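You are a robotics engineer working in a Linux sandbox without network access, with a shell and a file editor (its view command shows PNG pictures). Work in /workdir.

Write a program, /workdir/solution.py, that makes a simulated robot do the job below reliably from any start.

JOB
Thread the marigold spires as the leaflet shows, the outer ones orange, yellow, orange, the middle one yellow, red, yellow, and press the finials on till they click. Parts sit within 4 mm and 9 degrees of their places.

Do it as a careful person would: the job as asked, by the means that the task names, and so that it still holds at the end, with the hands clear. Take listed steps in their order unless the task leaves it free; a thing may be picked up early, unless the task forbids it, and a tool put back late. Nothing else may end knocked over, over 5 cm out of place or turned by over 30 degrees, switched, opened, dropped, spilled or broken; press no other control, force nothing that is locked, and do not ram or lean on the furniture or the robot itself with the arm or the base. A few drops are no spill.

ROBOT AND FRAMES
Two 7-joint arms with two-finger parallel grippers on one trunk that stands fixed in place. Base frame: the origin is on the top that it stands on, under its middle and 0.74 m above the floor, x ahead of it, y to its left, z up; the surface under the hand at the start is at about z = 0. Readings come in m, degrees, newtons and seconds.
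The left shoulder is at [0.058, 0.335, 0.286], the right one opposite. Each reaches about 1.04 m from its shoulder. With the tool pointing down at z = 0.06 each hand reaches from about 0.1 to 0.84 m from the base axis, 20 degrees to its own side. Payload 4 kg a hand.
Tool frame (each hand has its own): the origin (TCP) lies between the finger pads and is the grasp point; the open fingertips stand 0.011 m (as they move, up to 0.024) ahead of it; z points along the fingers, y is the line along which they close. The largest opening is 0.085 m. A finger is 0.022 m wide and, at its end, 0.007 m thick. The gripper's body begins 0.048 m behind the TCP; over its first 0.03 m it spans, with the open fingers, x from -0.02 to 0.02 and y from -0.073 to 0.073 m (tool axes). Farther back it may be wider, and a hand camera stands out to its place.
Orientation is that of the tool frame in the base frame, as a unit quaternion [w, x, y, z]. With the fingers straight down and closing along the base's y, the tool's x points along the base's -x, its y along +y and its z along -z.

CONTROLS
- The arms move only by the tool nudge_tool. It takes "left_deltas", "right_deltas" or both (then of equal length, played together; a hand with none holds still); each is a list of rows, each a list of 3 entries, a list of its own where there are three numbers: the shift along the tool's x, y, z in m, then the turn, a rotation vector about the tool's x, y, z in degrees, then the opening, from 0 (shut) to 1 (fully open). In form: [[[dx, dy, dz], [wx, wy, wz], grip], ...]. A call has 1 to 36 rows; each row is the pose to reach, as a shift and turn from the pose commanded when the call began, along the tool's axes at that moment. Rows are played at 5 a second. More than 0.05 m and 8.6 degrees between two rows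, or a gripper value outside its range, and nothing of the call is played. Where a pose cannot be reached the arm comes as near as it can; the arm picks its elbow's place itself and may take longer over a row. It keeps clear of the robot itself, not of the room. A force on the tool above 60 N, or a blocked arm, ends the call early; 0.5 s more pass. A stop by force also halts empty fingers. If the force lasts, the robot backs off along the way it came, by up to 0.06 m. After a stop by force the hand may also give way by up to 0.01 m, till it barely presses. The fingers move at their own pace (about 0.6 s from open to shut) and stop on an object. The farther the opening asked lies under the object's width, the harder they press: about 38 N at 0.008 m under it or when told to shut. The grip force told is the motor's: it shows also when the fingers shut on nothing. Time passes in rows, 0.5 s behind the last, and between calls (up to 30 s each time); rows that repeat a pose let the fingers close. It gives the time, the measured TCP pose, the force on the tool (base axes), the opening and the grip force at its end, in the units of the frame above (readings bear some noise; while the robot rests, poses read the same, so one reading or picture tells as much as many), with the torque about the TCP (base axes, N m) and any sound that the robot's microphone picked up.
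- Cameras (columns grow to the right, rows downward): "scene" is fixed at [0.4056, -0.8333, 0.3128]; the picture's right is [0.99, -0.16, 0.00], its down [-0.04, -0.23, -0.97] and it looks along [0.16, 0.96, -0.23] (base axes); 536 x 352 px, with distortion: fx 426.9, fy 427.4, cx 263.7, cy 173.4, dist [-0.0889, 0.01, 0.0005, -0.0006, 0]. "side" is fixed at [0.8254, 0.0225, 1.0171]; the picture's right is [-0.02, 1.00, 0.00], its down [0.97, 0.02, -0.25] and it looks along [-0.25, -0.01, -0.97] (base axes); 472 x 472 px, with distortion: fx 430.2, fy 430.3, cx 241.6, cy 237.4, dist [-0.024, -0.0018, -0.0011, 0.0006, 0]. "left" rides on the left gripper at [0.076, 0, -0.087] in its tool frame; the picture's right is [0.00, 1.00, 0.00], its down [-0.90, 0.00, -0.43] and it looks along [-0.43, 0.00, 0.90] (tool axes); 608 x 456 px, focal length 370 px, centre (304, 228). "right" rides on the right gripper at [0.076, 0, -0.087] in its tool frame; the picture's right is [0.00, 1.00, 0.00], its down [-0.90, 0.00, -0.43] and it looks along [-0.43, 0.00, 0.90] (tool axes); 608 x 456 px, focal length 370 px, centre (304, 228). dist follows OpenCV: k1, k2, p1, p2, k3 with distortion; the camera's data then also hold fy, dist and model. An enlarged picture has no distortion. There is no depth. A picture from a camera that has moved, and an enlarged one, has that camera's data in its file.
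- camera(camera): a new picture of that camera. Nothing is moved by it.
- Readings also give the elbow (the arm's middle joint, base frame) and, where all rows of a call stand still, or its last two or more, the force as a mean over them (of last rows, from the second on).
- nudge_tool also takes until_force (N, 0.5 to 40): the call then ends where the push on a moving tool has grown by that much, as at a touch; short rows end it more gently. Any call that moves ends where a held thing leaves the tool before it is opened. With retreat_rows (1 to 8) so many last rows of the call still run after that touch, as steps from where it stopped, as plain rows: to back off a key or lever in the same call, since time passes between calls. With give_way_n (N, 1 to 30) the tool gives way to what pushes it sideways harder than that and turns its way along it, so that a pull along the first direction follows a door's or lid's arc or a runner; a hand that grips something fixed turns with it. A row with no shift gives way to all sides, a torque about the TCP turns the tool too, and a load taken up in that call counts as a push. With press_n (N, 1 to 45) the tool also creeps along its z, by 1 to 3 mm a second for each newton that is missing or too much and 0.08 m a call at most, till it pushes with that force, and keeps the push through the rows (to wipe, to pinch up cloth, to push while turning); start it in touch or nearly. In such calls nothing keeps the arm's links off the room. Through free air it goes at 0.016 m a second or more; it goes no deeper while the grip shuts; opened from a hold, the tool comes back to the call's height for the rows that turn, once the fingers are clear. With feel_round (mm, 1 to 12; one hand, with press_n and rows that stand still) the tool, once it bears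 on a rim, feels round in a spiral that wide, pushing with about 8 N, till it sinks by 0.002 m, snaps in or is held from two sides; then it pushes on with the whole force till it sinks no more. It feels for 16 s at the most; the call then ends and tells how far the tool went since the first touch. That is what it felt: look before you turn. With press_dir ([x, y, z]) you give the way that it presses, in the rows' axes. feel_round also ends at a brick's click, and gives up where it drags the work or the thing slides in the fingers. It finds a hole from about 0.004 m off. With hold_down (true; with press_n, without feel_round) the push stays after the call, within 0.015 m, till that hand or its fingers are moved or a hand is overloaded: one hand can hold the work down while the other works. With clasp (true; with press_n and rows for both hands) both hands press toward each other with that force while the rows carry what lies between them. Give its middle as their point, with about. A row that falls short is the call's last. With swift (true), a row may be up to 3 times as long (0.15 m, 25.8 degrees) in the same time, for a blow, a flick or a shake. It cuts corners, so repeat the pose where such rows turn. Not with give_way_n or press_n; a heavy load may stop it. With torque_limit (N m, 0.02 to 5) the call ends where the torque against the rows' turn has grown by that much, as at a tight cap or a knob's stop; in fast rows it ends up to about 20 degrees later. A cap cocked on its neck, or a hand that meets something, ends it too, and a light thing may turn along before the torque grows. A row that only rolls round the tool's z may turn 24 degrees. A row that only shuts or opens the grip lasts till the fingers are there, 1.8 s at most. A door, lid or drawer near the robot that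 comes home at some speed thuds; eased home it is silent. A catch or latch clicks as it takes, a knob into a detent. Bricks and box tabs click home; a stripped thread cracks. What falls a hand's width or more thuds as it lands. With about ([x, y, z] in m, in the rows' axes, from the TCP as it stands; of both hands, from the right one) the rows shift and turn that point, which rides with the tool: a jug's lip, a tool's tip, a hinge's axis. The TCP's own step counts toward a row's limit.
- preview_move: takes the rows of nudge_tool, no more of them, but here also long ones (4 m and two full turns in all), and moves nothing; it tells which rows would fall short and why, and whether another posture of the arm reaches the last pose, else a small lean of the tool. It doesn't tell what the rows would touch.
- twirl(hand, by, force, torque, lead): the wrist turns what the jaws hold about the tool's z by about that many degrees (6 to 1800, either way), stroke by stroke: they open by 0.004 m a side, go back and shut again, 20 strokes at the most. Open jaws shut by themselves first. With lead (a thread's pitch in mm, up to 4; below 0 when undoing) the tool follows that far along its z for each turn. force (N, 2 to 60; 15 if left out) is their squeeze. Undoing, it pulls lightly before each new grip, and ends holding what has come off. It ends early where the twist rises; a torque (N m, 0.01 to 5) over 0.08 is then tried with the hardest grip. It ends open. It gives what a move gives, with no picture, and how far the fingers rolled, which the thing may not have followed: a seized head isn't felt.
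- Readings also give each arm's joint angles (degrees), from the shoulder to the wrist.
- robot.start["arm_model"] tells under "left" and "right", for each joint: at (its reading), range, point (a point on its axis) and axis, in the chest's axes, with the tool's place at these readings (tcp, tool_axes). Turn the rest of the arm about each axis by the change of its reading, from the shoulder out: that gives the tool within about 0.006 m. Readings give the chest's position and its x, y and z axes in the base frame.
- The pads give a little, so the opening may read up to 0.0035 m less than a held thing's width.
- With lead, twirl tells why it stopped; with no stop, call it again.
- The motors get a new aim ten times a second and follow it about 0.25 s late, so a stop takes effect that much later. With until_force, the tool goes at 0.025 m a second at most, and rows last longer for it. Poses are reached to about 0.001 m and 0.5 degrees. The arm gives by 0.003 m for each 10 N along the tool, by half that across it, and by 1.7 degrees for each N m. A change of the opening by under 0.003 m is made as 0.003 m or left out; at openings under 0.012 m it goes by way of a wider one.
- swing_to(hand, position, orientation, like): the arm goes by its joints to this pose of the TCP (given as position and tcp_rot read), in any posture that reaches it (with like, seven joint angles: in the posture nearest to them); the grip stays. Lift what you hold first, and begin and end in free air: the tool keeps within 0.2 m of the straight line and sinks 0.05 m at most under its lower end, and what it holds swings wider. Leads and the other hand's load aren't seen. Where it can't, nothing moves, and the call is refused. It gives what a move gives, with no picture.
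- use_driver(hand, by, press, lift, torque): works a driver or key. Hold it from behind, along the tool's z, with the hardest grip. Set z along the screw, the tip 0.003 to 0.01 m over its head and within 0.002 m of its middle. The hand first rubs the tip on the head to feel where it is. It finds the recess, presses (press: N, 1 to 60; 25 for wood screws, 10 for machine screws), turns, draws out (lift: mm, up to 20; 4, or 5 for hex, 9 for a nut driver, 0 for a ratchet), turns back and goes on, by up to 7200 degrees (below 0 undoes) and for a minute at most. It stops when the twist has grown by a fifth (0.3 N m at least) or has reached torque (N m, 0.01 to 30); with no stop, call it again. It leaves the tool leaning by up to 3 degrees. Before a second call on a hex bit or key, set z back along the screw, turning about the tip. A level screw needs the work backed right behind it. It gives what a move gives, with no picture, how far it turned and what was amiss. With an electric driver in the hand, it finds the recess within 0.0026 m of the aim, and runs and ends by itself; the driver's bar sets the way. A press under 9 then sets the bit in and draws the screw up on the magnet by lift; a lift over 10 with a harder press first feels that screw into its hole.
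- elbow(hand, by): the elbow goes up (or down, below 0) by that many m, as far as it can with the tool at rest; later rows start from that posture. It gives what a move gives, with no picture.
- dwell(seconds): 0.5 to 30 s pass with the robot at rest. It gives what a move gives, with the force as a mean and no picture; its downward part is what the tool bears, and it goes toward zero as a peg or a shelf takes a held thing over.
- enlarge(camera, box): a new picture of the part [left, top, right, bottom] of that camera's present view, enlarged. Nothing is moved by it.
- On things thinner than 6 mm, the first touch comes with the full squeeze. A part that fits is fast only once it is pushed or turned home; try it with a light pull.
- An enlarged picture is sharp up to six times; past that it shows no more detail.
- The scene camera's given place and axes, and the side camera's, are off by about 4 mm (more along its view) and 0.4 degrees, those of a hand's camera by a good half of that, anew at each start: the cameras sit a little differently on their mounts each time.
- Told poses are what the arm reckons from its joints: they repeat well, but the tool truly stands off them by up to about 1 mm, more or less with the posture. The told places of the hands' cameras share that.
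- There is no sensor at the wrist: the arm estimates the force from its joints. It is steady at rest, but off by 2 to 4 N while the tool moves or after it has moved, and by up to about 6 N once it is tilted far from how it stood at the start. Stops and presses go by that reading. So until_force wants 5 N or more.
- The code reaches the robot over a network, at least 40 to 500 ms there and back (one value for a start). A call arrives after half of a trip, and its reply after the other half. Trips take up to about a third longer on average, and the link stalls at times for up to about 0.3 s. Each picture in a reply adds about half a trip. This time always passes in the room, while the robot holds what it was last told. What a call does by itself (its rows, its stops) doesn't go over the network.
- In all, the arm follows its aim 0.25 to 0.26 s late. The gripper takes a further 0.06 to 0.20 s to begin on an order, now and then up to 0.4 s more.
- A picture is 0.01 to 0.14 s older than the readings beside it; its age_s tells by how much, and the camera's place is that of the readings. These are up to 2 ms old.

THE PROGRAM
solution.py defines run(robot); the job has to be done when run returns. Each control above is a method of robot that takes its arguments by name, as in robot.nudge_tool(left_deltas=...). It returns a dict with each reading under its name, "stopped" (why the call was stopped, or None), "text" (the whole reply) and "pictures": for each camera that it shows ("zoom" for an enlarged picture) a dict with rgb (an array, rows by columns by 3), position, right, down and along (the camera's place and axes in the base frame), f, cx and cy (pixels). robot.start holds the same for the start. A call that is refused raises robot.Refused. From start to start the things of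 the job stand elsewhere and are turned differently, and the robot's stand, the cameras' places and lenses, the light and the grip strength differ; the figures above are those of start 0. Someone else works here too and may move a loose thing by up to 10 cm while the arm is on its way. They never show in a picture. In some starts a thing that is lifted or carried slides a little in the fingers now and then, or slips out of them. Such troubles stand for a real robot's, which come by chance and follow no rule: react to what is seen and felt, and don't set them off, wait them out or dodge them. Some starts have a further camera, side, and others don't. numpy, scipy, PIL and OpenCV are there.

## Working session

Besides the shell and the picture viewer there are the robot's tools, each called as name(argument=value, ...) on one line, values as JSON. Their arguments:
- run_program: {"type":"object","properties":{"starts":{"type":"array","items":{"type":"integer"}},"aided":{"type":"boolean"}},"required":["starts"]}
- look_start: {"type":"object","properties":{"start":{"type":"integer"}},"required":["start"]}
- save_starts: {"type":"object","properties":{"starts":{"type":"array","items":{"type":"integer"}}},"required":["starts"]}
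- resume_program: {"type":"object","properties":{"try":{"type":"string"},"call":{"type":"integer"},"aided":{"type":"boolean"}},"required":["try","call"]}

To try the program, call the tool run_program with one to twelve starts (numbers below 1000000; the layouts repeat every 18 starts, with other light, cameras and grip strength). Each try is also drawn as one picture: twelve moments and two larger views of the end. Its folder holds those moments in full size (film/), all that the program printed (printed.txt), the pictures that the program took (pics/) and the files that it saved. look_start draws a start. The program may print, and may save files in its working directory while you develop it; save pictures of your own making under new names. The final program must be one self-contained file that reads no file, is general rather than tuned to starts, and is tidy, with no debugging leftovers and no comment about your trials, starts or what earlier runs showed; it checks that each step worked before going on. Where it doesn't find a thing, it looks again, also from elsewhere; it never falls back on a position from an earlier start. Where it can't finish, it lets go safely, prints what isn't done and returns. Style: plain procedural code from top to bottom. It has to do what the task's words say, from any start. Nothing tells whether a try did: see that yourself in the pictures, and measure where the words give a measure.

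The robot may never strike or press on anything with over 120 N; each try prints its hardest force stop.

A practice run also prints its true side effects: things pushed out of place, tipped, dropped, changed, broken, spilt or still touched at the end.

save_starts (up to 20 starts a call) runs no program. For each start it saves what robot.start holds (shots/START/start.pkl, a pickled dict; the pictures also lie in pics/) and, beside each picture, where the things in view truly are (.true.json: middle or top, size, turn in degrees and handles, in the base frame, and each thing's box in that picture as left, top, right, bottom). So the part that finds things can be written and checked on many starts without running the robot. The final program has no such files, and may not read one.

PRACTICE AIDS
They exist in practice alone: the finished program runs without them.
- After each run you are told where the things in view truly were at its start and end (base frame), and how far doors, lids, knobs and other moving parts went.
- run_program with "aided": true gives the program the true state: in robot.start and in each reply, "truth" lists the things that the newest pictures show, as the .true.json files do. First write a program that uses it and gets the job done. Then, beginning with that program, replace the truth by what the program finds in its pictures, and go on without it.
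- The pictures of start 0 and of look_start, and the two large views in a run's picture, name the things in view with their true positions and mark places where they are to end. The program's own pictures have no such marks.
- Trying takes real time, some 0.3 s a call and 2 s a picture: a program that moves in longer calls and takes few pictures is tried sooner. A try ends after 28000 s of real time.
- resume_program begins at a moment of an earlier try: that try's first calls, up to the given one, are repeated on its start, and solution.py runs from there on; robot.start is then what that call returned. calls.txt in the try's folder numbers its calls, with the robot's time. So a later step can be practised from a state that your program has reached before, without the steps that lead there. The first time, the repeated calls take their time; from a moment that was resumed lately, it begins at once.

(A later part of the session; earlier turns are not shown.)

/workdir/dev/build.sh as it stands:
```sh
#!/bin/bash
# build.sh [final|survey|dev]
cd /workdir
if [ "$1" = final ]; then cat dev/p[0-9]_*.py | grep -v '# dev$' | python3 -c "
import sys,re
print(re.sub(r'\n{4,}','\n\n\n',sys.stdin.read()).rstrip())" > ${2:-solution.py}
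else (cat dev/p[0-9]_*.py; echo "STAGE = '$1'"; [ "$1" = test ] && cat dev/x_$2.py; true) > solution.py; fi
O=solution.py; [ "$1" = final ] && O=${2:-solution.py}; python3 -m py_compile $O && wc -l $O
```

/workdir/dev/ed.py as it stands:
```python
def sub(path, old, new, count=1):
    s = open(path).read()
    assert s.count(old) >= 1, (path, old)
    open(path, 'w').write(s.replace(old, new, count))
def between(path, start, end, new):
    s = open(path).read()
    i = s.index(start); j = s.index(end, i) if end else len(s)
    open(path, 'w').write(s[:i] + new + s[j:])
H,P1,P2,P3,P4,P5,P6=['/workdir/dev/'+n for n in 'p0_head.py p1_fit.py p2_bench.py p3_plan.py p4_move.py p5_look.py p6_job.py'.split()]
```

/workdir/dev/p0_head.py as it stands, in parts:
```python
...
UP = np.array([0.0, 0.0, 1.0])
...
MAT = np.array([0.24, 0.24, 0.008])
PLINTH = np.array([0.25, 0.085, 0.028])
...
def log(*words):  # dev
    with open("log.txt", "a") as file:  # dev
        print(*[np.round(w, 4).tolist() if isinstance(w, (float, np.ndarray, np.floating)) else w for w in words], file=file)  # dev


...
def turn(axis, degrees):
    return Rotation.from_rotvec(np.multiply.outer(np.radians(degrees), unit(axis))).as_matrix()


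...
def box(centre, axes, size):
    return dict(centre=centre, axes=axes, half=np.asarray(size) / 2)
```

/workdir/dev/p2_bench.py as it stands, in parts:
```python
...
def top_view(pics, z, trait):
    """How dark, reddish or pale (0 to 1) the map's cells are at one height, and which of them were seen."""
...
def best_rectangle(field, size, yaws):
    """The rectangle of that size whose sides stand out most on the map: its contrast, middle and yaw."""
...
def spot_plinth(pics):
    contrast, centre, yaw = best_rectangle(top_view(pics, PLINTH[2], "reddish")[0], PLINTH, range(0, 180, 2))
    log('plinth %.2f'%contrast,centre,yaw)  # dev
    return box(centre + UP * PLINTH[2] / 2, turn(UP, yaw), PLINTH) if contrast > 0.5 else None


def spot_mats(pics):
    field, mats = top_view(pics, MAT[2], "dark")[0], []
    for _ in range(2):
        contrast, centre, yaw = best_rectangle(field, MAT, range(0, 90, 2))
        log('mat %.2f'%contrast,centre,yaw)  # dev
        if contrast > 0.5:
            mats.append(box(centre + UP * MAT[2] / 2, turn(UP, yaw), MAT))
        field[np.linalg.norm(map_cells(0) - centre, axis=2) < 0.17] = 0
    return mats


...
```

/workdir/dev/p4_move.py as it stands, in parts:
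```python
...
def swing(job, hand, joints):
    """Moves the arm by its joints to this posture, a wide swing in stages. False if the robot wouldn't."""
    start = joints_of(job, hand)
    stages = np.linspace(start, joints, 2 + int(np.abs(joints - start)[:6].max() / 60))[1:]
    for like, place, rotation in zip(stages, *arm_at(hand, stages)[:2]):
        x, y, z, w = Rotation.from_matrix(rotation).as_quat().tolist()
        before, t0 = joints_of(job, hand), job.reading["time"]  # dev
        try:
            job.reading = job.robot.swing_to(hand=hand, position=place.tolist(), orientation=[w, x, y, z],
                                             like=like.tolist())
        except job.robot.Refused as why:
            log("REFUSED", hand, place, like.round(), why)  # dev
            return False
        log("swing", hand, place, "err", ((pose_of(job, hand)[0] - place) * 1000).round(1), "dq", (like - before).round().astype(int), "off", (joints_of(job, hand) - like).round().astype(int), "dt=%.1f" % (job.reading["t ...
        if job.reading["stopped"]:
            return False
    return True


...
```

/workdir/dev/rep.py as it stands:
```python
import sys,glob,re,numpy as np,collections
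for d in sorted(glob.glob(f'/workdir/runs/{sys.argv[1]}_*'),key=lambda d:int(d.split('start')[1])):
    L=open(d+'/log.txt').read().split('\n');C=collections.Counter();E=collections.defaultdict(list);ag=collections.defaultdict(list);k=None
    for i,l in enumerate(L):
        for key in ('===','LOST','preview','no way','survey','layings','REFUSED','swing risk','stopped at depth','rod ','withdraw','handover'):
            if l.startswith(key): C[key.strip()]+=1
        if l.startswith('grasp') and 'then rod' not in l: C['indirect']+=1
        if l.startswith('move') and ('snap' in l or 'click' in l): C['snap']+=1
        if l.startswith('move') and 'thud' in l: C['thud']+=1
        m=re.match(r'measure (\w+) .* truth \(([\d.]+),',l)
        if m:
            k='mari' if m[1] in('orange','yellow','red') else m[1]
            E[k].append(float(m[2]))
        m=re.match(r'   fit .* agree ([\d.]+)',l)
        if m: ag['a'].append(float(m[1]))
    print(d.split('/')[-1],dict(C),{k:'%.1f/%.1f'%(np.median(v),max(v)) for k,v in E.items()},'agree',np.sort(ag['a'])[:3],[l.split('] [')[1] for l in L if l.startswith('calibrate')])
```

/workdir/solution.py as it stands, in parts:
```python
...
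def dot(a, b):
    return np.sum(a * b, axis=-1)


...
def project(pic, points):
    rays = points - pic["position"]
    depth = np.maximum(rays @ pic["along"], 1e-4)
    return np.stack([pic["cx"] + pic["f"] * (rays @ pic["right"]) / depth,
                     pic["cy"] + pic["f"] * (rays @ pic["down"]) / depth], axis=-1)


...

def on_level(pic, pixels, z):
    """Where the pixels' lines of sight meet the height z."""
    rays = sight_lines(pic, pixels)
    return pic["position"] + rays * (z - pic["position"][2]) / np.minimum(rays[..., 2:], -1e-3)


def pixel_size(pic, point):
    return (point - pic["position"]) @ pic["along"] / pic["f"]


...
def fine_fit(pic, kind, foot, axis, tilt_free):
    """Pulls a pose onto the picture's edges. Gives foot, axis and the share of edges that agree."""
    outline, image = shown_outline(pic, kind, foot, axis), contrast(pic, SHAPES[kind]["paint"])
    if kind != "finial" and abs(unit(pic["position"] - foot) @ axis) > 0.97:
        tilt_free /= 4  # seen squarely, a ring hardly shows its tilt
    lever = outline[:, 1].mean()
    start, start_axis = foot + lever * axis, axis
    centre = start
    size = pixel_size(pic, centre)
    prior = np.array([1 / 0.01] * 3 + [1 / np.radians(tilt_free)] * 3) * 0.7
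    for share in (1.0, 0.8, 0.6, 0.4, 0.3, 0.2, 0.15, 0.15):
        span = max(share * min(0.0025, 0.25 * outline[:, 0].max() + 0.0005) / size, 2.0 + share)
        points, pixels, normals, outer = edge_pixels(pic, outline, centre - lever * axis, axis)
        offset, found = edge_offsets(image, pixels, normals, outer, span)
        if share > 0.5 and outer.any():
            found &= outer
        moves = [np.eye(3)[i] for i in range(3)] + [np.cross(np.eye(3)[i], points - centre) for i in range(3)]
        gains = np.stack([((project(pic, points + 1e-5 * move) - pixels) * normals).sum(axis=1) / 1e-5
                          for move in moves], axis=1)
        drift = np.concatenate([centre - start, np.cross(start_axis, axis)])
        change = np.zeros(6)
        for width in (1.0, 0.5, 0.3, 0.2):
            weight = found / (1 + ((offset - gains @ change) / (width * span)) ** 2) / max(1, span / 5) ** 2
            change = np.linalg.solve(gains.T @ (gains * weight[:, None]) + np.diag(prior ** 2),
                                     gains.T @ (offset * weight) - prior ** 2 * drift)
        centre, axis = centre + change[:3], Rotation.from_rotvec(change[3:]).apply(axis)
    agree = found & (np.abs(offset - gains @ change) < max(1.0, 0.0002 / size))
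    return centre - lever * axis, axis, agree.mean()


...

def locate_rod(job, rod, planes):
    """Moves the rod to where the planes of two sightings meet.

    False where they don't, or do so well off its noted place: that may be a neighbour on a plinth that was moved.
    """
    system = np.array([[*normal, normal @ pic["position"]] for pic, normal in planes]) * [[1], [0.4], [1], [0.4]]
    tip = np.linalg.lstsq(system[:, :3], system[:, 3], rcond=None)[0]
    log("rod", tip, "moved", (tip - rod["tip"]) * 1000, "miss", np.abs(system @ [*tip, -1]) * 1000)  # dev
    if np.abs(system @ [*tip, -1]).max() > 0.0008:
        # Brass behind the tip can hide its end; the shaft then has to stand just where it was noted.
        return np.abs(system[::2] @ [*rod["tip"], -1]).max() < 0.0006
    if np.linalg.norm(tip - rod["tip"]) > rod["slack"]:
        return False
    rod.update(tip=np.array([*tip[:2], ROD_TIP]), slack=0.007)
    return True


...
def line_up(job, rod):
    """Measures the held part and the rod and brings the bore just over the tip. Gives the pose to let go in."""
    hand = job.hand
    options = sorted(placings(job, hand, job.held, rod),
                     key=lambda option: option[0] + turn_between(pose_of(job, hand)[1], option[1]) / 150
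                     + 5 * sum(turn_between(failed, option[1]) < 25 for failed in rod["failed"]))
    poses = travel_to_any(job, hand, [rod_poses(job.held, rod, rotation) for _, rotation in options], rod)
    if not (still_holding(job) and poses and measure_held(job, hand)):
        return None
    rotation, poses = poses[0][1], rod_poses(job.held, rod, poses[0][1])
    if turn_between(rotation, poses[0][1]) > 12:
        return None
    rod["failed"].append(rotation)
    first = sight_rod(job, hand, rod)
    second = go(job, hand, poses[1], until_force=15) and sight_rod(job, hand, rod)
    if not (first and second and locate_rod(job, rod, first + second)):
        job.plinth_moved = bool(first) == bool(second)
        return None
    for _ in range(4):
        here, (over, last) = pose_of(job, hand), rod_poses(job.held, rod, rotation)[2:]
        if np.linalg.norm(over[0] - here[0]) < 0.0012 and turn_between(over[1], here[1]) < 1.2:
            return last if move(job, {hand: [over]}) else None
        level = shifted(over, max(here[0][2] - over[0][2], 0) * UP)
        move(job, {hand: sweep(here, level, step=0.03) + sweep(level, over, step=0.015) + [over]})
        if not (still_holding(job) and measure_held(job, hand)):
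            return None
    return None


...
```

```bash
cd /workdir; python3 - <<'E'
import sys; sys.path.insert(0,'dev')
from ed import *
sub(P4,'''        except job.robot.Refused as why:
            log("REFUSED", hand, place, like.round(), why)  # dev''','''        except job.robot.Refused:
            log("REFUSED", hand, place, like.round())  # dev''')
sub(P2,'''    contrast, centre, yaw = best_rectangle(top_view(pics, PLINTH[2], "reddish")[0], PLINTH, range(0, 180, 2))
    log('plinth %.2f'%contrast,centre,yaw)  # dev
    return box(centre + UP * PLINTH[2] / 2, turn(UP, yaw), PLINTH) if contrast > 0.5 else None''','''    score, centre, yaw = best_rectangle(top_view(pics, PLINTH[2], "reddish")[0], PLINTH, range(0, 180, 2))
    log('plinth %.2f'%score,centre,yaw)  # dev
    return box(centre + UP * PLINTH[2] / 2, turn(UP, yaw), PLINTH) if score > 0.5 else None''')
sub(P2,'''        contrast, centre, yaw = best_rectangle(field, MAT, range(0, 90, 2))
        log('mat %.2f'%contrast,centre,yaw)  # dev
        if contrast > 0.5:''','''        score, centre, yaw = best_rectangle(field, MAT, range(0, 90, 2))
        log('mat %.2f'%score,centre,yaw)  # dev
        if score > 0.5:''')
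E
mkdir -p dev/old5; cp dev/p[0-9]_*.py dev/old5/; dev/build.sh final /tmp/final.py; awk 'length>120{print FILENAME": "FNR": "length}' /tmp/final.py; python3 -m pyflakes /tmp/final.py 2>&1 | head; grep -nE "log\(|STAGE|truth|notes\(" /tmp/final.py; python3 - <<'E'
import ast,re
s=open('/tmp/final.py').read();t=ast.parse(s)
names=[n.name for n in t.body if isinstance(n,(ast.FunctionDef,ast.ClassDef))]+[x.id for n in t.body if isinstance(n,ast.Assign) for tt in n.targets for x in ast.walk(tt) if isinstance(x,ast.Name)]
print([n for n in names if len(re.findall(r'\b'+n+r'\b',s))<2])
fn={n.name for n in t.body if isinstance(n,ast.FunctionDef)}
for f in t.body:
    if isinstance(f,ast.FunctionDef):
        st={x.id for x in ast.walk(f) if isinstance(x,ast.Name) and isinstance(x.ctx,ast.Store)}|{a.arg for a in f.args.args}
        ld={x.id for x in ast.walk(f) if isinstance(x,ast.Name) and isinstance(x.ctx,ast.Load)}
        if st-ld-{'_'}: print('unused',f.name,st-ld-{'_'})
        if st&fn: print('shadow',f.name,st&fn)
        import builtins
        und=ld-st-set(names)-set(dir(builtins))-{'np','cv2','itertools','Rotation','SimpleNamespace'}-{a.arg for x in ast.walk(f) if isinstance(x,(ast.Lambda,ast.FunctionDef)) for a in x.args.args}
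        if und: print('undef',f.name,und)
E
```

```text
1507 /tmp/final.py
python3.13: No module named pyflakes
['on_level']
shadow fine_fit {'move'}
undef rod_in {'mean'}
undef move {'guard'}
undef go {'guard'}
unused locate_rod {'job'}
undef run {'reason'}
```

```bash
cd /workdir; python3 - <<'E'
import sys; sys.path.insert(0,'dev')
from ed import *
between(P1,'def on_level','def pixel_size','')
sub(P1,'''        moves = [np.eye(3)[i] for i in range(3)] + [np.cross(np.eye(3)[i], points - centre) for i in range(3)]
        gains = np.stack([((project(pic, points + 1e-5 * move) - pixels) * normals).sum(axis=1) / 1e-5
                          for move in moves], axis=1)''','''        nudges = [*np.eye(3), *(np.cross(about, points - centre) for about in np.eye(3))]
        gains = np.stack([dot(project(pic, points + 1e-5 * nudge) - pixels, normals) / 1e-5 for nudge in nudges], 1)''')
sub(P5,'def locate_rod(job, rod, planes)','def locate_rod(rod, planes)')
sub(P6,'locate_rod(job, rod, first + second)','locate_rod(rod, first + second)')
E
dev/build.sh dev; grep -n "dot(" solution.py | head
```

```text
1543 solution.py
85:def dot(a, b):
90:    return np.degrees(np.arccos(np.clip(dot(unit(a), unit(b)), -1, 1)))
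345:        gains = np.stack([dot(project(pic, points + 1e-5 * nudge) - pixels, normals) / 1e-5 for nudge in nudges], 1)
```

run_program(starts=[35,36,37,38,39,40], aided=false)

```text
start 35: the program ran to its end; ended at 878 s after 546 calls; force stops 0; side effects: none; picture: runs/024_start35/film.png
truly, at the start (base frame, m): teak plinth middle [0.502, 0.09, 0.075], turned 153.0 degrees; leaf ring middle [0.502, -0.215, 0.016], turned -37.0 degrees; leaf ring middle [0.355, -0.236, 0.016], turned 169.0 degrees; leaf ring middle [0.339, -0.052, 0.016], turned 104.0 degrees; orange silk marigold middle [0.751, 0.089, 0.024], turned 141.0 degrees; yellow silk marigold middle [0.877, 0.191, 0.024], turned 145.0 degrees; orange silk marigold middle [0.802, 0.152, 0.024], turned -139.0 degrees; yellow silk marigold middle [0.79, 0.264, 0.024], turned -99.0 degrees; red silk marigold middle [0.713, 0.305, 0.024], turned 143.0 degrees; yellow silk marigold middle [0.627, 0.19, 0.024], turned -19.0 degrees; orange silk marigold middle [0.689, 0.14, 0.024], turned 21.0 degrees; yellow silk marigold middle [0.678, 0.252, 0.024], turned 61.0 degrees; orange silk marigold middle [0.74, 0.202, 0.024], turned 101.0 degrees; brass finial middle [0.258, -0.189, 0.019], turned -132.0 degrees; brass finial middle [0.435, -0.296, 0.01], turned -42.0 degrees; brass finial middle [0.467, -0.171, 0.029], turned 132.0 degrees
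truly, at the end (base frame, m): teak plinth middle [0.502, 0.09, 0.075], turned 153.0 degrees; leaf ring middle [0.577, 0.051, 0.036], turned -120.0 degrees; leaf ring middle [0.502, 0.09, 0.036], turned 164.0 degrees; leaf ring middle [0.426, 0.128, 0.036], turned 89.0 degrees; orange silk marigold middle [0.426, 0.129, 0.124], turned 136.0 degrees; yellow silk marigold middle [0.502, 0.089, 0.124], turned 141.0 degrees; orange silk marigold middle [0.426, 0.128, 0.06], turned -143.0 degrees; yellow silk marigold middle [0.576, 0.051, 0.092], turned -114.0 degrees; red silk marigold middle [0.501, 0.089, 0.092], turned 91.0 degrees; yellow silk marigold middle [0.501, 0.089, 0.06], turned -23.0 degrees; orange silk marigold middle [0.577, 0.051, 0.06], turned 25.0 degrees; yellow silk marigold middle [0.425, 0.128, 0.092], turned 72.0 degrees; orange silk marigold middle [0.577, 0.05, 0.124], turned 98.0 degrees; brass finial middle [0.502, 0.09, 0.162], turned -147.0 degrees; brass finial middle [0.577, 0.051, 0.162], turned 45.0 degrees; brass finial middle [0.426, 0.129, 0.162], turned 131.0 degrees
end t=878 surveys 1 troubles 0

start 36: the program ran to its end; ended at 826 s after 537 calls; force stops 0; side effects: none; picture: runs/024_start36/film.png
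truly, at the start (base frame, m): teak plinth middle [0.487, 0.048, 0.075], turned 97.0 degrees; leaf ring middle [0.309, -0.185, 0.016], turned 81.0 degrees; leaf ring middle [0.478, -0.229, 0.016], turned -139.0 degrees; leaf ring middle [0.271, -0.092, 0.014], turned -61.0 degrees; orange silk marigold middle [0.725, 0.098, 0.024], turned 128.0 degrees; yellow silk marigold middle [0.851, 0.197, 0.024], turned 168.0 degrees; orange silk marigold middle [0.788, 0.147, 0.024], turned -152.0 degrees; yellow silk marigold middle [0.801, 0.26, 0.024], turned -112.0 degrees; red silk marigold middle [0.752, 0.323, 0.024], turned -72.0 degrees; yellow silk marigold middle [0.626, 0.224, 0.024], turned -32.0 degrees; orange silk marigold middle [0.676, 0.161, 0.024], turned 8.0 degrees; yellow silk marigold middle [0.689, 0.273, 0.024], turned 48.0 degrees; orange silk marigold middle [0.738, 0.21, 0.024], turned 88.0 degrees; brass finial middle [0.314, -0.289, 0.018], turned -161.0 degrees; brass finial middle [0.409, -0.254, 0.018], turned 133.0 degrees; brass finial middle [0.452, -0.156, 0.018], turned -109.0 degrees
truly, at the end (base frame, m): teak plinth middle [0.487, 0.048, 0.075], turned 97.0 degrees; leaf ring middle [0.487, 0.047, 0.036], turned 79.0 degrees; leaf ring middle [0.496, -0.037, 0.036], turned -132.0 degrees; leaf ring middle [0.476, 0.133, 0.036], turned -120.0 degrees; orange silk marigold middle [0.496, -0.037, 0.124], turned 122.0 degrees; yellow silk marigold middle [0.486, 0.048, 0.06], turned 93.0 degrees; orange silk marigold middle [0.497, -0.037, 0.06], turned -180.0 degrees; yellow silk marigold middle [0.487, 0.047, 0.124], turned -143.0 degrees; red silk marigold middle [0.487, 0.047, 0.092], turned -84.0 degrees; yellow silk marigold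 middle [0.496, -0.036, 0.092], turned -46.0 degrees; orange silk marigold middle [0.478, 0.132, 0.124], turned 2.0 degrees; yellow silk marigold middle [0.476, 0.131, 0.092], turned 47.0 degrees; orange silk marigold middle [0.477, 0.132, 0.06], turned 92.0 degrees; brass finial middle [0.487, 0.048, 0.162], turned 153.0 degrees; brass finial middle [0.496, -0.036, 0.162], turned -141.0 degrees; brass finial middle [0.477, 0.132, 0.162], turned -170.0 degrees
end t=825 surveys 1 troubles 0

start 37: the program ran to its end; ended at 909 s after 572 calls; force stops 0; side effects: none; picture: runs/024_start37/film.png
truly, at the start (base frame, m): teak plinth middle [0.437, -0.096, 0.075], turned 70.0 degrees; leaf ring middle [0.354, -0.444, 0.015], turned -156.0 degrees; leaf ring middle [0.368, -0.284, 0.016], turned -80.0 degrees; leaf ring middle [0.578, -0.282, 0.016], turned -166.0 degrees; orange silk marigold middle [0.564, 0.121, 0.024], turned -176.0 degrees; yellow silk marigold middle [0.552, 0.28, 0.024], turned -136.0 degrees; orange silk marigold middle [0.558, 0.2, 0.024], turned -96.0 degrees; yellow silk marigold middle [0.472, 0.274, 0.024], turned -56.0 degrees; red silk marigold middle [0.379, 0.285, 0.024], turned -75.0 degrees; yellow silk marigold middle [0.405, 0.108, 0.024], turned 24.0 degrees; orange silk marigold middle [0.485, 0.114, 0.024], turned 64.0 degrees; yellow silk marigold middle [0.399, 0.188, 0.024], turned 104.0 degrees; orange silk marigold middle [0.478, 0.194, 0.024], turned 144.0 degrees; brass finial middle [0.611, -0.49, 0.012], turned 17.0 degrees; brass finial middle [0.642, -0.416, 0.01], turned 163.0 degrees; brass finial middle [0.612, -0.345, 0.011], turned -21.0 degrees
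truly, at the end (base frame, m): teak plinth middle [0.437, -0.097, 0.075], turned 70.0 degrees; leaf ring middle [0.466, -0.017, 0.036], turned -165.0 degrees; leaf ring middle [0.438, -0.096, 0.036], turned -89.0 degrees; leaf ring middle [0.407, -0.176, 0.036], turned -173.0 degrees; orange silk marigold middle [0.466, -0.016, 0.06], turned -178.0 degrees; yellow silk marigold middle [0.437, -0.096, 0.06], turned -146.0 degrees; orange silk marigold middle [0.408, -0.177, 0.124], turned -94.0 degrees; yellow silk marigold middle [0.408, -0.175, 0.092], turned -60.0 degrees; red silk marigold middle [0.437, -0.097, 0.092], turned -87.0 degrees; yellow silk marigold middle [0.437, -0.096, 0.124], turned 3.0 degrees; orange silk marigold middle [0.466, -0.017, 0.124], turned 66.0 degrees; yellow silk marigold middle [0.466, -0.017, 0.092], turned 103.0 degrees; orange silk marigold middle [0.407, -0.177, 0.06], turned 134.0 degrees; brass finial middle [0.408, -0.176, 0.162], turned -64.0 degrees; brass finial middle [0.466, -0.017, 0.162], turned 51.0 degrees; brass finial middle [0.437, -0.097, 0.162], turned -20.0 degrees
end t=909 surveys 1 troubles 0

start 38: the program ran to its end; ended at 831 s after 540 calls; force stops 0; side effects: none; picture: runs/024_start38/film.png
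truly, at the start (base frame, m): teak plinth middle [0.426, 0.006, 0.075], turned 145.0 degrees; leaf ring middle [0.313, -0.132, 0.016], turned 83.0 degrees; leaf ring middle [0.201, -0.115, 0.016], turned -44.0 degrees; leaf ring middle [0.309, -0.349, 0.013], turned 165.0 degrees; orange silk marigold middle [0.667, 0.104, 0.024], turned 127.0 degrees; yellow silk marigold middle [0.795, 0.2, 0.024], turned 167.0 degrees; orange silk marigold middle [0.731, 0.152, 0.024], turned -153.0 degrees; yellow silk marigold middle [0.748, 0.264, 0.024], turned -113.0 degrees; red silk marigold middle [0.704, 0.347, 0.024], turned -12.0 degrees; yellow silk marigold middle [0.572, 0.232, 0.024], turned -33.0 degrees; orange silk marigold middle [0.619, 0.168, 0.024], turned 7.0 degrees; yellow silk marigold middle [0.636, 0.28, 0.024], turned 47.0 degrees; orange silk marigold middle [0.683, 0.216, 0.024], turned 87.0 degrees; brass finial middle [0.272, -0.239, 0.018], turned -135.0 degrees; brass finial middle [0.332, -0.208, 0.019], turned 172.0 degrees; brass finial middle [0.42, -0.096, 0.01], turned -118.0 degrees
truly, at the end (base frame, m): teak plinth middle [0.427, 0.006, 0.075], turned 145.0 degrees; leaf ring middle [0.426, 0.006, 0.036], turned 73.0 degrees; leaf ring middle [0.356, 0.054, 0.036], turned -50.0 degrees; leaf ring middle [0.497, -0.042, 0.036], turned 167.0 degrees; orange silk marigold middle [0.356, 0.055, 0.092], turned -136.0 degrees; yellow silk marigold middle [0.496, -0.042, 0.092], turned -125.0 degrees; orange silk marigold middle [0.356, 0.054, 0.06], turned 178.0 degrees; yellow silk marigold middle [0.426, 0.007, 0.124], turned -107.0 degrees; red silk marigold middle [0.428, 0.006, 0.092], turned 17.0 degrees; yellow silk marigold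 middle [0.427, 0.007, 0.06], turned -33.0 degrees; orange silk marigold middle [0.497, -0.042, 0.124], turned 14.0 degrees; yellow silk marigold middle [0.561, 0.075, 0.016], turned 169.0 degrees; orange silk marigold middle [0.496, -0.042, 0.06], turned 82.0 degrees; brass finial middle [0.497, -0.043, 0.162], turned 87.0 degrees; brass finial middle [0.427, 0.006, 0.162], turned -151.0 degrees; brass finial middle [0.357, 0.054, 0.162], turned -44.0 degrees
end t=830 surveys 1 troubles 0

start 39: the program ran to its end; ended at 860 s after 635 calls; force stops 0; side effects: none; picture: runs/024_start39/film.png
truly, at the start (base frame, m): teak plinth middle [0.547, 0.11, 0.075], turned 163.0 degrees; leaf ring middle [0.209, -0.092, 0.016], turned 50.0 degrees; leaf ring middle [0.389, -0.243, 0.016], turned 124.0 degrees; leaf ring middle [0.319, 0.028, 0.014], turned 160.0 degrees; orange silk marigold middle [0.718, 0.163, 0.024], turned 125.0 degrees; yellow silk marigold middle [0.848, 0.255, 0.024], turned 165.0 degrees; orange silk marigold middle [0.783, 0.209, 0.024], turned -155.0 degrees; yellow silk marigold middle [0.802, 0.321, 0.024], turned -115.0 degrees; red silk marigold middle [0.754, 0.425, 0.024], turned 152.0 degrees; yellow silk marigold middle [0.626, 0.294, 0.024], turned -35.0 degrees; orange silk marigold middle [0.672, 0.229, 0.024], turned 5.0 degrees; yellow silk marigold middle [0.691, 0.34, 0.024], turned 45.0 degrees; orange silk marigold middle [0.737, 0.275, 0.024], turned 85.0 degrees; brass finial middle [0.237, -0.153, 0.018], turned 123.0 degrees; brass finial middle [0.352, -0.168, 0.018], turned -75.0 degrees; brass finial middle [0.436, -0.187, 0.018], turned -159.0 degrees
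truly, at the end (base frame, m): teak plinth middle [0.546, 0.11, 0.075], turned 163.0 degrees; leaf ring middle [0.546, 0.111, 0.036], turned 52.0 degrees; leaf ring middle [0.627, 0.086, 0.036], turned 125.0 degrees; leaf ring middle [0.465, 0.136, 0.036], turned 149.0 degrees; orange silk marigold middle [0.626, 0.086, 0.06], turned 118.0 degrees; yellow silk marigold middle [0.546, 0.11, 0.124], turned 148.0 degrees; orange silk marigold middle [0.465, 0.136, 0.06], turned -156.0 degrees; yellow silk marigold middle [0.545, 0.111, 0.06], turned -112.0 degrees; red silk marigold middle [0.546, 0.11, 0.092], turned 166.0 degrees; yellow silk marigold middle [0.464, 0.136, 0.092], turned -36.0 degrees; orange silk marigold middle [0.627, 0.086, 0.124], turned 39.0 degrees; yellow silk marigold middle [0.628, 0.085, 0.092], turned 81.0 degrees; orange silk marigold middle [0.463, 0.135, 0.124], turned 15.0 degrees; brass finial middle [0.627, 0.085, 0.162], turned -171.0 degrees; brass finial middle [0.464, 0.135, 0.162], turned -147.0 degrees; brass finial middle [0.546, 0.11, 0.162], turned -135.0 degrees
end t=860 surveys 3 troubles 2

start 40: the program ran to its end; ended at 890 s after 555 calls; force stops 0; side effects: none; picture: runs/024_start40/film.png
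truly, at the start (base frame, m): teak plinth middle [0.518, 0.132, 0.075], turned -157.0 degrees; leaf ring middle [0.207, -0.125, 0.016], turned -59.0 degrees; leaf ring middle [0.251, -0.046, 0.016], turned 81.0 degrees; leaf ring middle [0.34, 0.039, 0.016], turned 44.0 degrees; orange silk marigold middle [0.757, 0.17, 0.024], turned 135.0 degrees; yellow silk marigold middle [0.87, 0.283, 0.024], turned 175.0 degrees; orange silk marigold middle [0.813, 0.226, 0.024], turned -145.0 degrees; yellow silk marigold middle [0.813, 0.339, 0.024], turned -105.0 degrees; red silk marigold middle [0.78, 0.424, 0.024], turned 129.0 degrees; yellow silk marigold middle [0.643, 0.283, 0.024], turned -25.0 degrees; orange silk marigold middle [0.7, 0.226, 0.024], turned 15.0 degrees; yellow silk marigold middle [0.7, 0.339, 0.024], turned 55.0 degrees; orange silk marigold middle [0.757, 0.283, 0.024], turned 95.0 degrees; brass finial middle [0.321, -0.224, 0.019], turned -41.0 degrees; brass finial middle [0.354, -0.14, 0.019], turned -81.0 degrees; brass finial middle [0.507, -0.152, 0.01], turned -24.0 degrees
truly, at the end (base frame, m): teak plinth middle [0.517, 0.132, 0.075], turned -158.0 degrees; leaf ring middle [0.517, 0.133, 0.036], turned -71.0 degrees; leaf ring middle [0.595, 0.165, 0.036], turned 77.0 degrees; leaf ring middle [0.438, 0.101, 0.036], turned 46.0 degrees; orange silk marigold middle [0.439, 0.1, 0.124], turned 79.0 degrees; yellow silk marigold middle [0.596, 0.165, 0.092], turned -154.0 degrees; orange silk marigold middle [0.595, 0.165, 0.06], turned -148.0 degrees; yellow silk marigold middle [0.517, 0.133, 0.06], turned -108.0 degrees; red silk marigold middle [0.517, 0.133, 0.092], turned 124.0 degrees; yellow silk marigold middle [0.518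, 0.133, 0.124], turned -57.0 degrees; orange silk marigold middle [0.439, 0.1, 0.06], turned 5.0 degrees; yellow silk marigold middle [0.438, 0.1, 0.092], turned 53.0 degrees; orange silk marigold middle [0.595, 0.165, 0.124], turned 94.0 degrees; brass finial middle [0.439, 0.1, 0.162], turned -141.0 degrees; brass finial middle [0.517, 0.132, 0.162], turned 56.0 degrees; brass finial middle [0.596, 0.165, 0.162], turned -87.0 degrees
end t=890 surveys 1 troubles 0
```

```bash
cd /workdir; ls runs/024_start38; python3 dev/rep.py 024; wc -l dev/p*.py
```

```text
calls.txt
film
film.png
log.txt
pics
printed.txt
solution.py
024_start35 {'survey': 1, '===': 16, 'rod': 15, 'indirect': 1, 'layings': 1, 'snap': 3} {} agree [0.64 0.75 0.77] ['1.4447, 0.6642, 0.9704] miss 0.1592', '-0.6955, 1.5526, 0.2211] miss 0.178']
024_start36 {'survey': 1, '===': 15, 'rod': 15, 'snap': 3} {} agree [0.66 0.7  0.73] ['0.7214, -0.2796, 2.791] miss 0.191', '-0.7892, -1.2962, -0.0704] miss 0.3242']
024_start37 {'survey': 1, '===': 17, 'rod': 15, 'indirect': 2, 'layings': 2, 'snap': 3} {} agree [0.79 0.8  0.8 ] ['2.3599, -2.5496, 0.551] miss 0.3878', '-1.6715, 0.941, -5.4146] miss 0.3165']
024_start38 {'survey': 1, '===': 15, 'rod': 15, 'REFUSED': 1, 'snap': 3} {} agree [0.73 0.74 0.82] ['1.7185, 0.9692, -3.8176] miss 5.844', '1.518, -1.4799, -1.9873] miss 0.2598', '-0.0352, -0.1584, 2.6308] miss 0.2531']
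024_start39 {'survey': 3, '===': 17, 'rod': 15, 'stopped at depth': 8, 'snap': 3, 'LOST': 1} {} agree [0.61 0.73 0.75] ['0.2359, -4.7949, -4.0172] miss 0.3066', '-1.1736, -2.2729, 0.6212] miss 0.6332']
024_start40 {'survey': 1, '===': 15, 'rod': 16, 'stopped at depth': 1, 'snap': 3, 'withdraw': 1, 'REFUSED': 1} {} agree [0.66 0.7  0.71] ['-1.7322, -2.6016, -2.4061] miss 0.336', '-2.0156, 0.0776, 0.6279] miss 0.1734']
  150 dev/p0_head.py
  258 dev/p1_fit.py
  149 dev/p2_bench.py
  301 dev/p3_plan.py
  185 dev/p4_move.py
  195 dev/p5_look.py
  304 dev/p6_job.py
    9 dev/picat.py
  106 dev/probe5.py
   41 dev/probelib.py
 1698 total
```

```bash
cd /workdir; cat dev/p6_job.py
```

```text
# ---------------------------------------------------------------- the job

def pinching(job, hand):
    """Whether something holds the fingers apart."""
    spare = job.reading[hand + "_opening"] - job.grip[hand] * FULL_OPENING
    return spare > 0.002 and job.reading[hand + "_finger_force"] > 4


def still_holding(job):
    """Whether the part is still in the fingers; forgets it if not."""
    if job.held is not None and not pinching(job, job.hand):
        log("LOST")  # dev
        job.held = None
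    return job.held is not None


def let_go(job):
    if job.held is not None:
        opening, job.held = SHAPES[job.held["kind"]]["open"], None
        set_fingers(job, job.hand, opening)


def approach(job, part, rod):
    """Brings open fingers to just short of the part. Gives the grasp, or None."""
    shape = SHAPES[part["kind"]]
    for _ in range(3):
        options, grasp = grasps(job, part, rod), None
        by_hand = [[option for option in options if option["hand"] == hand][:10:2] for hand in HANDS]
        for option in sorted(by_hand[0] + by_hand[1], key=lambda option: option["cost"]):
            if not get_ready(job, option["hand"]):
                return None
            job.grip[job.hand] = shape["open"]
            arrived = travel(job, job.hand, backed_off(option["pose"]),
                             then=[option["pose"], shifted(option["pose"], 0.04 * UP)])
            if arrived is not None:
                grasp = option if arrived else None
                break
        before = dict(part)
        if grasp is None or not measure_lying(job, job.hand, part, True):
            return None
        log("grasp", grasp["hand"], "slant", grasp["slant"], "then", grasp["then"], "cost", grasp["cost"], "z", grasp["pose"][1][:, 2], "x", grasp["pose"][1][:, 0])  # dev
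        poses, bites = grasp_poses(job, part, (align(before["axis"], part["axis"]) @ grasp["pose"][1])[None])
        enough = bites[0] > shape["least_bite"] - (0.0011 if grasp["then"] == "rod" else 1)
        roomy = np.isfinite(awkwardness(job, job.hand, poses, shape["open"], part)[0])
        if enough and roomy and angle(before["axis"], part["axis"]) < 10:
            return dict(grasp, pose=poses[0])
    return None


def close_on(job, hand, part, pose):
    """Goes in round the part and shuts the fingers on it. If that fails, they open and draw back."""
    if not go(job, hand, backed_off(pose, 0.035)):
        return False
    feel_to(job, hand, pose)
    seen = np.linalg.norm(pose_of(job, hand)[0] - pose[0]) < 0.003 and measure(job, hand, part, True)
    if seen and np.linalg.norm(middle(seen) - middle(part)) < 0.006:
        set_fingers(job, hand, SHAPES[part["kind"]]["shut"])
        if pinching(job, hand):
            return True
        set_fingers(job, hand, SHAPES[part["kind"]]["open"])
    go(job, hand, backed_off(pose))
    return False


def pick_up(job, part, pose):
    """Grips the part in this pose and lifts it."""
    hand = job.hand
    if not close_on(job, hand, part, pose):
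        return False
    job.held = dict(in_tool(part, pose_of(job, hand)), taken_in=pose)
    job.parts = [other for other in job.parts if other is not part]
    go(job, hand, shifted(pose_of(job, hand), 0.04 * UP))
    if still_holding(job):
        return True
    set_fingers(job, hand, SHAPES[part["kind"]]["open"])
    go(job, hand, backed_off(pose_of(job, hand)))
    return False


def hand_over(job):
    """Passes a part that is held from below to the other hand, which takes it from above."""
    giver, taker = sorted(HANDS, key=lambda hand: hand != job.hand)
    giving, axes = meeting(job, giver, taker)
    job.grip[taker], passed = SHAPES[job.held["kind"]]["open"], False
    if (travel(job, giver, backed_off(giving, 0.07)) and travel(job, taker, backed_off((MEETING, axes), 0.14))
            and go(job, giver, giving) and go(job, taker, backed_off((MEETING, axes), 0.08))
            and still_holding(job) and measure_held(job, giver)):
        part = measure(job, taker, in_base(job.held, pose_of(job, giver)), True)
        if part is not None:
            poses, _ = grasp_poses(job, part, (align(-axes[:, 2], part["axis"]) @ axes)[None])
            passed = close_on(job, taker, part, poses[0])
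    if passed:
        let_go(job)
        job.hand, job.held = taker, in_tool(part, pose_of(job, taker))
        go(job, giver, backed_off(pose_of(job, giver), 0.12))
    rest(job, giver if passed else taker)
    log("handover", passed)  # dev
    return passed and still_holding(job)


def sink_to(job, pose):
    """Feels down to about this pose, past chance stops. False if something stays in the way."""
    for _ in range(4):
        feel_to(job, job.hand, pose)
        if pose_of(job, job.hand)[0][2] < pose[0][2] + 0.01:
            return True
    return False


def lay_down(job, rod):
    """Lays the held part on a mat, or else back where it was, to be taken anew. False if that didn't work."""
    hand = job.hand
    for attempt in range(4):
        if not still_holding(job):
            break
        back = job.held["taken_in"]
        options = layings(job, rod)[attempt:] if attempt < 2 else [[shifted(back, 0.04 * UP), back]]
        poses = travel_to_any(job, hand, options)
        if poses and still_holding(job) and sink_to(job, poses[1]):
            part = in_base(job.held, pose_of(job, hand))
            let_go(job)
            go(job, hand, backed_off(pose_of(job, hand)))
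            job.parts.append(dict(kind=part["kind"], foot=middle(part) * [1, 1, 0] + MAT[2] * UP, axis=UP, score=2))
            return True
    return False


def line_up(job, rod):
    """Measures the held part and the rod and brings the bore just over the tip. Gives the pose to let go in."""
    hand = job.hand
    options = sorted(placings(job, hand, job.held, rod),
                     key=lambda option: option[0] + turn_between(pose_of(job, hand)[1], option[1]) / 150
                     + 5 * sum(turn_between(failed, option[1]) < 25 for failed in rod["failed"]))
    poses = travel_to_any(job, hand, [rod_poses(job.held, rod, rotation) for _, rotation in options], rod)
    if not (still_holding(job) and poses and measure_held(job, hand)):
        return None
    rotation, poses = poses[0][1], rod_poses(job.held, rod, poses[0][1])
    if turn_between(rotation, poses[0][1]) > 12:
        return None
    rod["failed"].append(rotation)
    first = sight_rod(job, hand, rod)
    second = go(job, hand, poses[1], until_force=15) and sight_rod(job, hand, rod)
    if not (first and second and locate_rod(rod, first + second)):
        job.plinth_moved = bool(first) == bool(second)
        return None
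    for _ in range(4):
        here, (over, last) = pose_of(job, hand), rod_poses(job.held, rod, rotation)[2:]
        if np.linalg.norm(over[0] - here[0]) < 0.0012 and turn_between(over[1], here[1]) < 1.2:
            return last if move(job, {hand: [over]}) else None
        level = shifted(over, max(here[0][2] - over[0][2], 0) * UP)
        move(job, {hand: sweep(here, level, step=0.03) + sweep(level, over, step=0.015) + [over]})
        if not (still_holding(job) and measure_held(job, hand)):
            return None
    return None


def lower(job, rod, last):
    """Lowers the held part over the rod; False, and back above it, unless the tip has gone into the bore."""
    hand, start = job.hand, pose_of(job, job.hand)
    least_depth = 0.0035 if job.held["kind"] == "finial" else 0.012
    for _ in range(3):
        if feel_to(job, hand, last) or not still_holding(job):
            return True
        depth = rod["tip"][2] - in_base(job.held, pose_of(job, hand))["foot"][2]
        log("stopped at depth", depth * 1000)  # dev
        if job.held["kind"] == "finial" or depth < 0.003:
            break
    if depth < least_depth:
        go(job, hand, shifted(start, 0.01 * UP))
    return depth >= least_depth


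def clicked(job):
    return "snap" in job.heard or "click" in job.heard


def press(job, most_force):
    """Presses straight down in short steps till there is a click, that force is reached or the hand sinks too far.

    The arm gives under the load, so each step makes up for its sideways drift; the last move takes the load off.
    """
    hand = job.hand
    start, force = pose_of(job, hand)[0], job.reading[hand + "_ft_force"][2]
    commanded = start
    for _ in range(22):
        here = pose_of(job, hand)
        if clicked(job) or job.reading[hand + "_ft_force"][2] - force > most_force or here[0][2] < start[2] - 0.008:
            break
        step = np.append(start[:2] - here[0][:2], -0.002)
        move(job, {hand: [shifted(here, step)] * 2})
        commanded = commanded + step
    here = pose_of(job, hand)
    move(job, {hand: sweep(here, shifted(here, here[0] - commanded))})


def press_with_palm(job, rod):
    """Presses a finial that sits on its rod home with the palm of the open hand."""
    hand = job.hand
    job.grip[hand] = 1.0
    options = [[(rod["tip"] + rise * UP, rotation) for rise in (0.07, -0.025)]
               for rotation in pointing_down(np.arange(0, 360, 10))]
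    costs = [awkwardness(job, hand, poses, 1.0, rod).max() for poses in options]
    poses = travel_to_any(job, hand, [options[i] for i in np.argsort(costs) if np.isfinite(costs[i])])
    if poses:
        if not feel_to(job, hand, poses[1]):
            press(job, 48)
        go(job, hand, poses[0])


def sits_on(job, rod, kind):
    """Draws the open hand back and looks whether a part of that kind sits on top of the spire."""
    hand, here = job.hand, pose_of(job, job.hand)
    seated = dict(kind=kind, foot=rod["tip"] * [1, 1, 0] + stack_top(rod) * UP, axis=UP)
    if kind != "finial":
        go(job, hand, shifted(here, max(ROD_TIP + 0.05 - here[0][2], 0) * UP))
        return shows_colour(close_up(job, hand, middle(seated), 0.1), seated)
    go(job, hand, backed_off(here))
    seen = measure(job, hand, seated, True)
    return seen is not None and np.linalg.norm(middle(seen) - middle(seated)) < 0.012


def put_on(job, rod):
    """Puts the held part on the rod and checks it there. If that fails, the part may still be held."""
    hand, kind = job.hand, job.held["kind"]
    for _ in range(5):
        last, job.heard = line_up(job, rod), ""
        if last is not None and lower(job, rod, last):
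            if kind == "finial" and still_holding(job):
                press(job, 42)
            job.held = None
        if job.plinth_moved or not still_holding(job):
            break
    if still_holding(job) or np.linalg.norm(pose_of(job, hand)[0] - rod["tip"]) > 0.055:
        return False
    set_fingers(job, hand, SHAPES[kind]["open"])
    if not sits_on(job, rod, kind):
        return False
    for _ in range(2):
        if kind == "finial" and not clicked(job):
            press_with_palm(job, rod)
    rod.update(parts=rod["parts"] + [kind], clicked=kind == "finial" and clicked(job), failed=[])
    return True


def troubles_near(job, part):
    return [failed for place, failed in job.troubles if np.linalg.norm((place - middle(part))[:2]) < 0.02]


def thread(job, kind, rod):
    """Gets one part of that kind onto the rod, looking again whenever something isn't as expected."""
    for _ in range(12):
        parts = [part for part in job.parts if part["kind"] == kind]
        if parts:
            part = max(parts, key=lambda part: part["score"] - len(troubles_near(job, part)))
            log("=== ", kind, "rod", rod["tip"], "from", part["foot"])  # dev
            part["failed"] = [rotation for rotation in troubles_near(job, part) if rotation is not None]
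            grasp = inspect(job, part) and approach(job, part, rod)
            then = grasp and pick_up(job, part, grasp["pose"]) and grasp["then"]
            if (then == "rod" or then == "hand" and hand_over(job)) and put_on(job, rod):
                return
            if then != "mat":
                job.troubles.append((middle(part), grasp["pose"][1] if grasp else None))
            if lay_down(job, rod) and not job.plinth_moved:
                continue
            if still_holding(job):
                raise Stuck(f"no place to lay down a part ({kind})")
        survey(job)
    raise Stuck(f"no part ({kind}) could be got onto its rod")


def run(robot):
    job = SimpleNamespace(
        robot=robot, reading=robot.start, heard="", hand=None, held=None, grip=dict.fromkeys(HANDS, 1.0),
        gains={}, camera_error={}, surveys=0, troubles=[], plinth=None, leaflet=None, mats=[], parts=[],
        rods=[dict(tip=None, parts=[], clicked=False, failed=[]) for _ in range(3)], plinth_moved=False)
    job.lenses = {hand: lens_in_tool(job, hand) for hand in HANDS}
    try:
        for hand in HANDS:
            rest(job, hand)
        while job.leaflet is None:
            if job.surveys == 3:
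                raise Stuck("the plinth or the leaflet was not found")
            survey(job)
        if STAGE == "survey": return  # dev
        for hand in HANDS:
            get_ready(job, hand)
        if STAGE == "test" and not test(job): return  # dev
        for layer in LAYERS:
            if STAGE == "leaves" and layer[0] != "leaf": raise Stuck("stage")  # dev
            for kind, rod in zip(layer, job.rods):
                thread(job, kind, rod)
    except (Stuck, robot.Refused) as reason:
        print("Stopped:", reason)
    if job.hand is not None:
        if not lay_down(job, job.rods[1]) and still_holding(job):
            here = pose_of(job, job.hand)
            sink_to(job, shifted(here, (0.03 - here[0][2]) * UP))
            let_go(job)
        rest(job, job.hand)
    for number, rod in enumerate(job.rods):
        missing = [layer[number] for layer in LAYERS[len(rod["parts"]):]]
        if missing or not rod["clicked"]:
            print(f"Not done on rod {number + 1}:", ", ".join(missing) or "no click was heard from the finial")
    print("end t=%.0f surveys %d troubles %d" % (job.reading["time"], job.surveys, len(job.troubles)))  # dev
```

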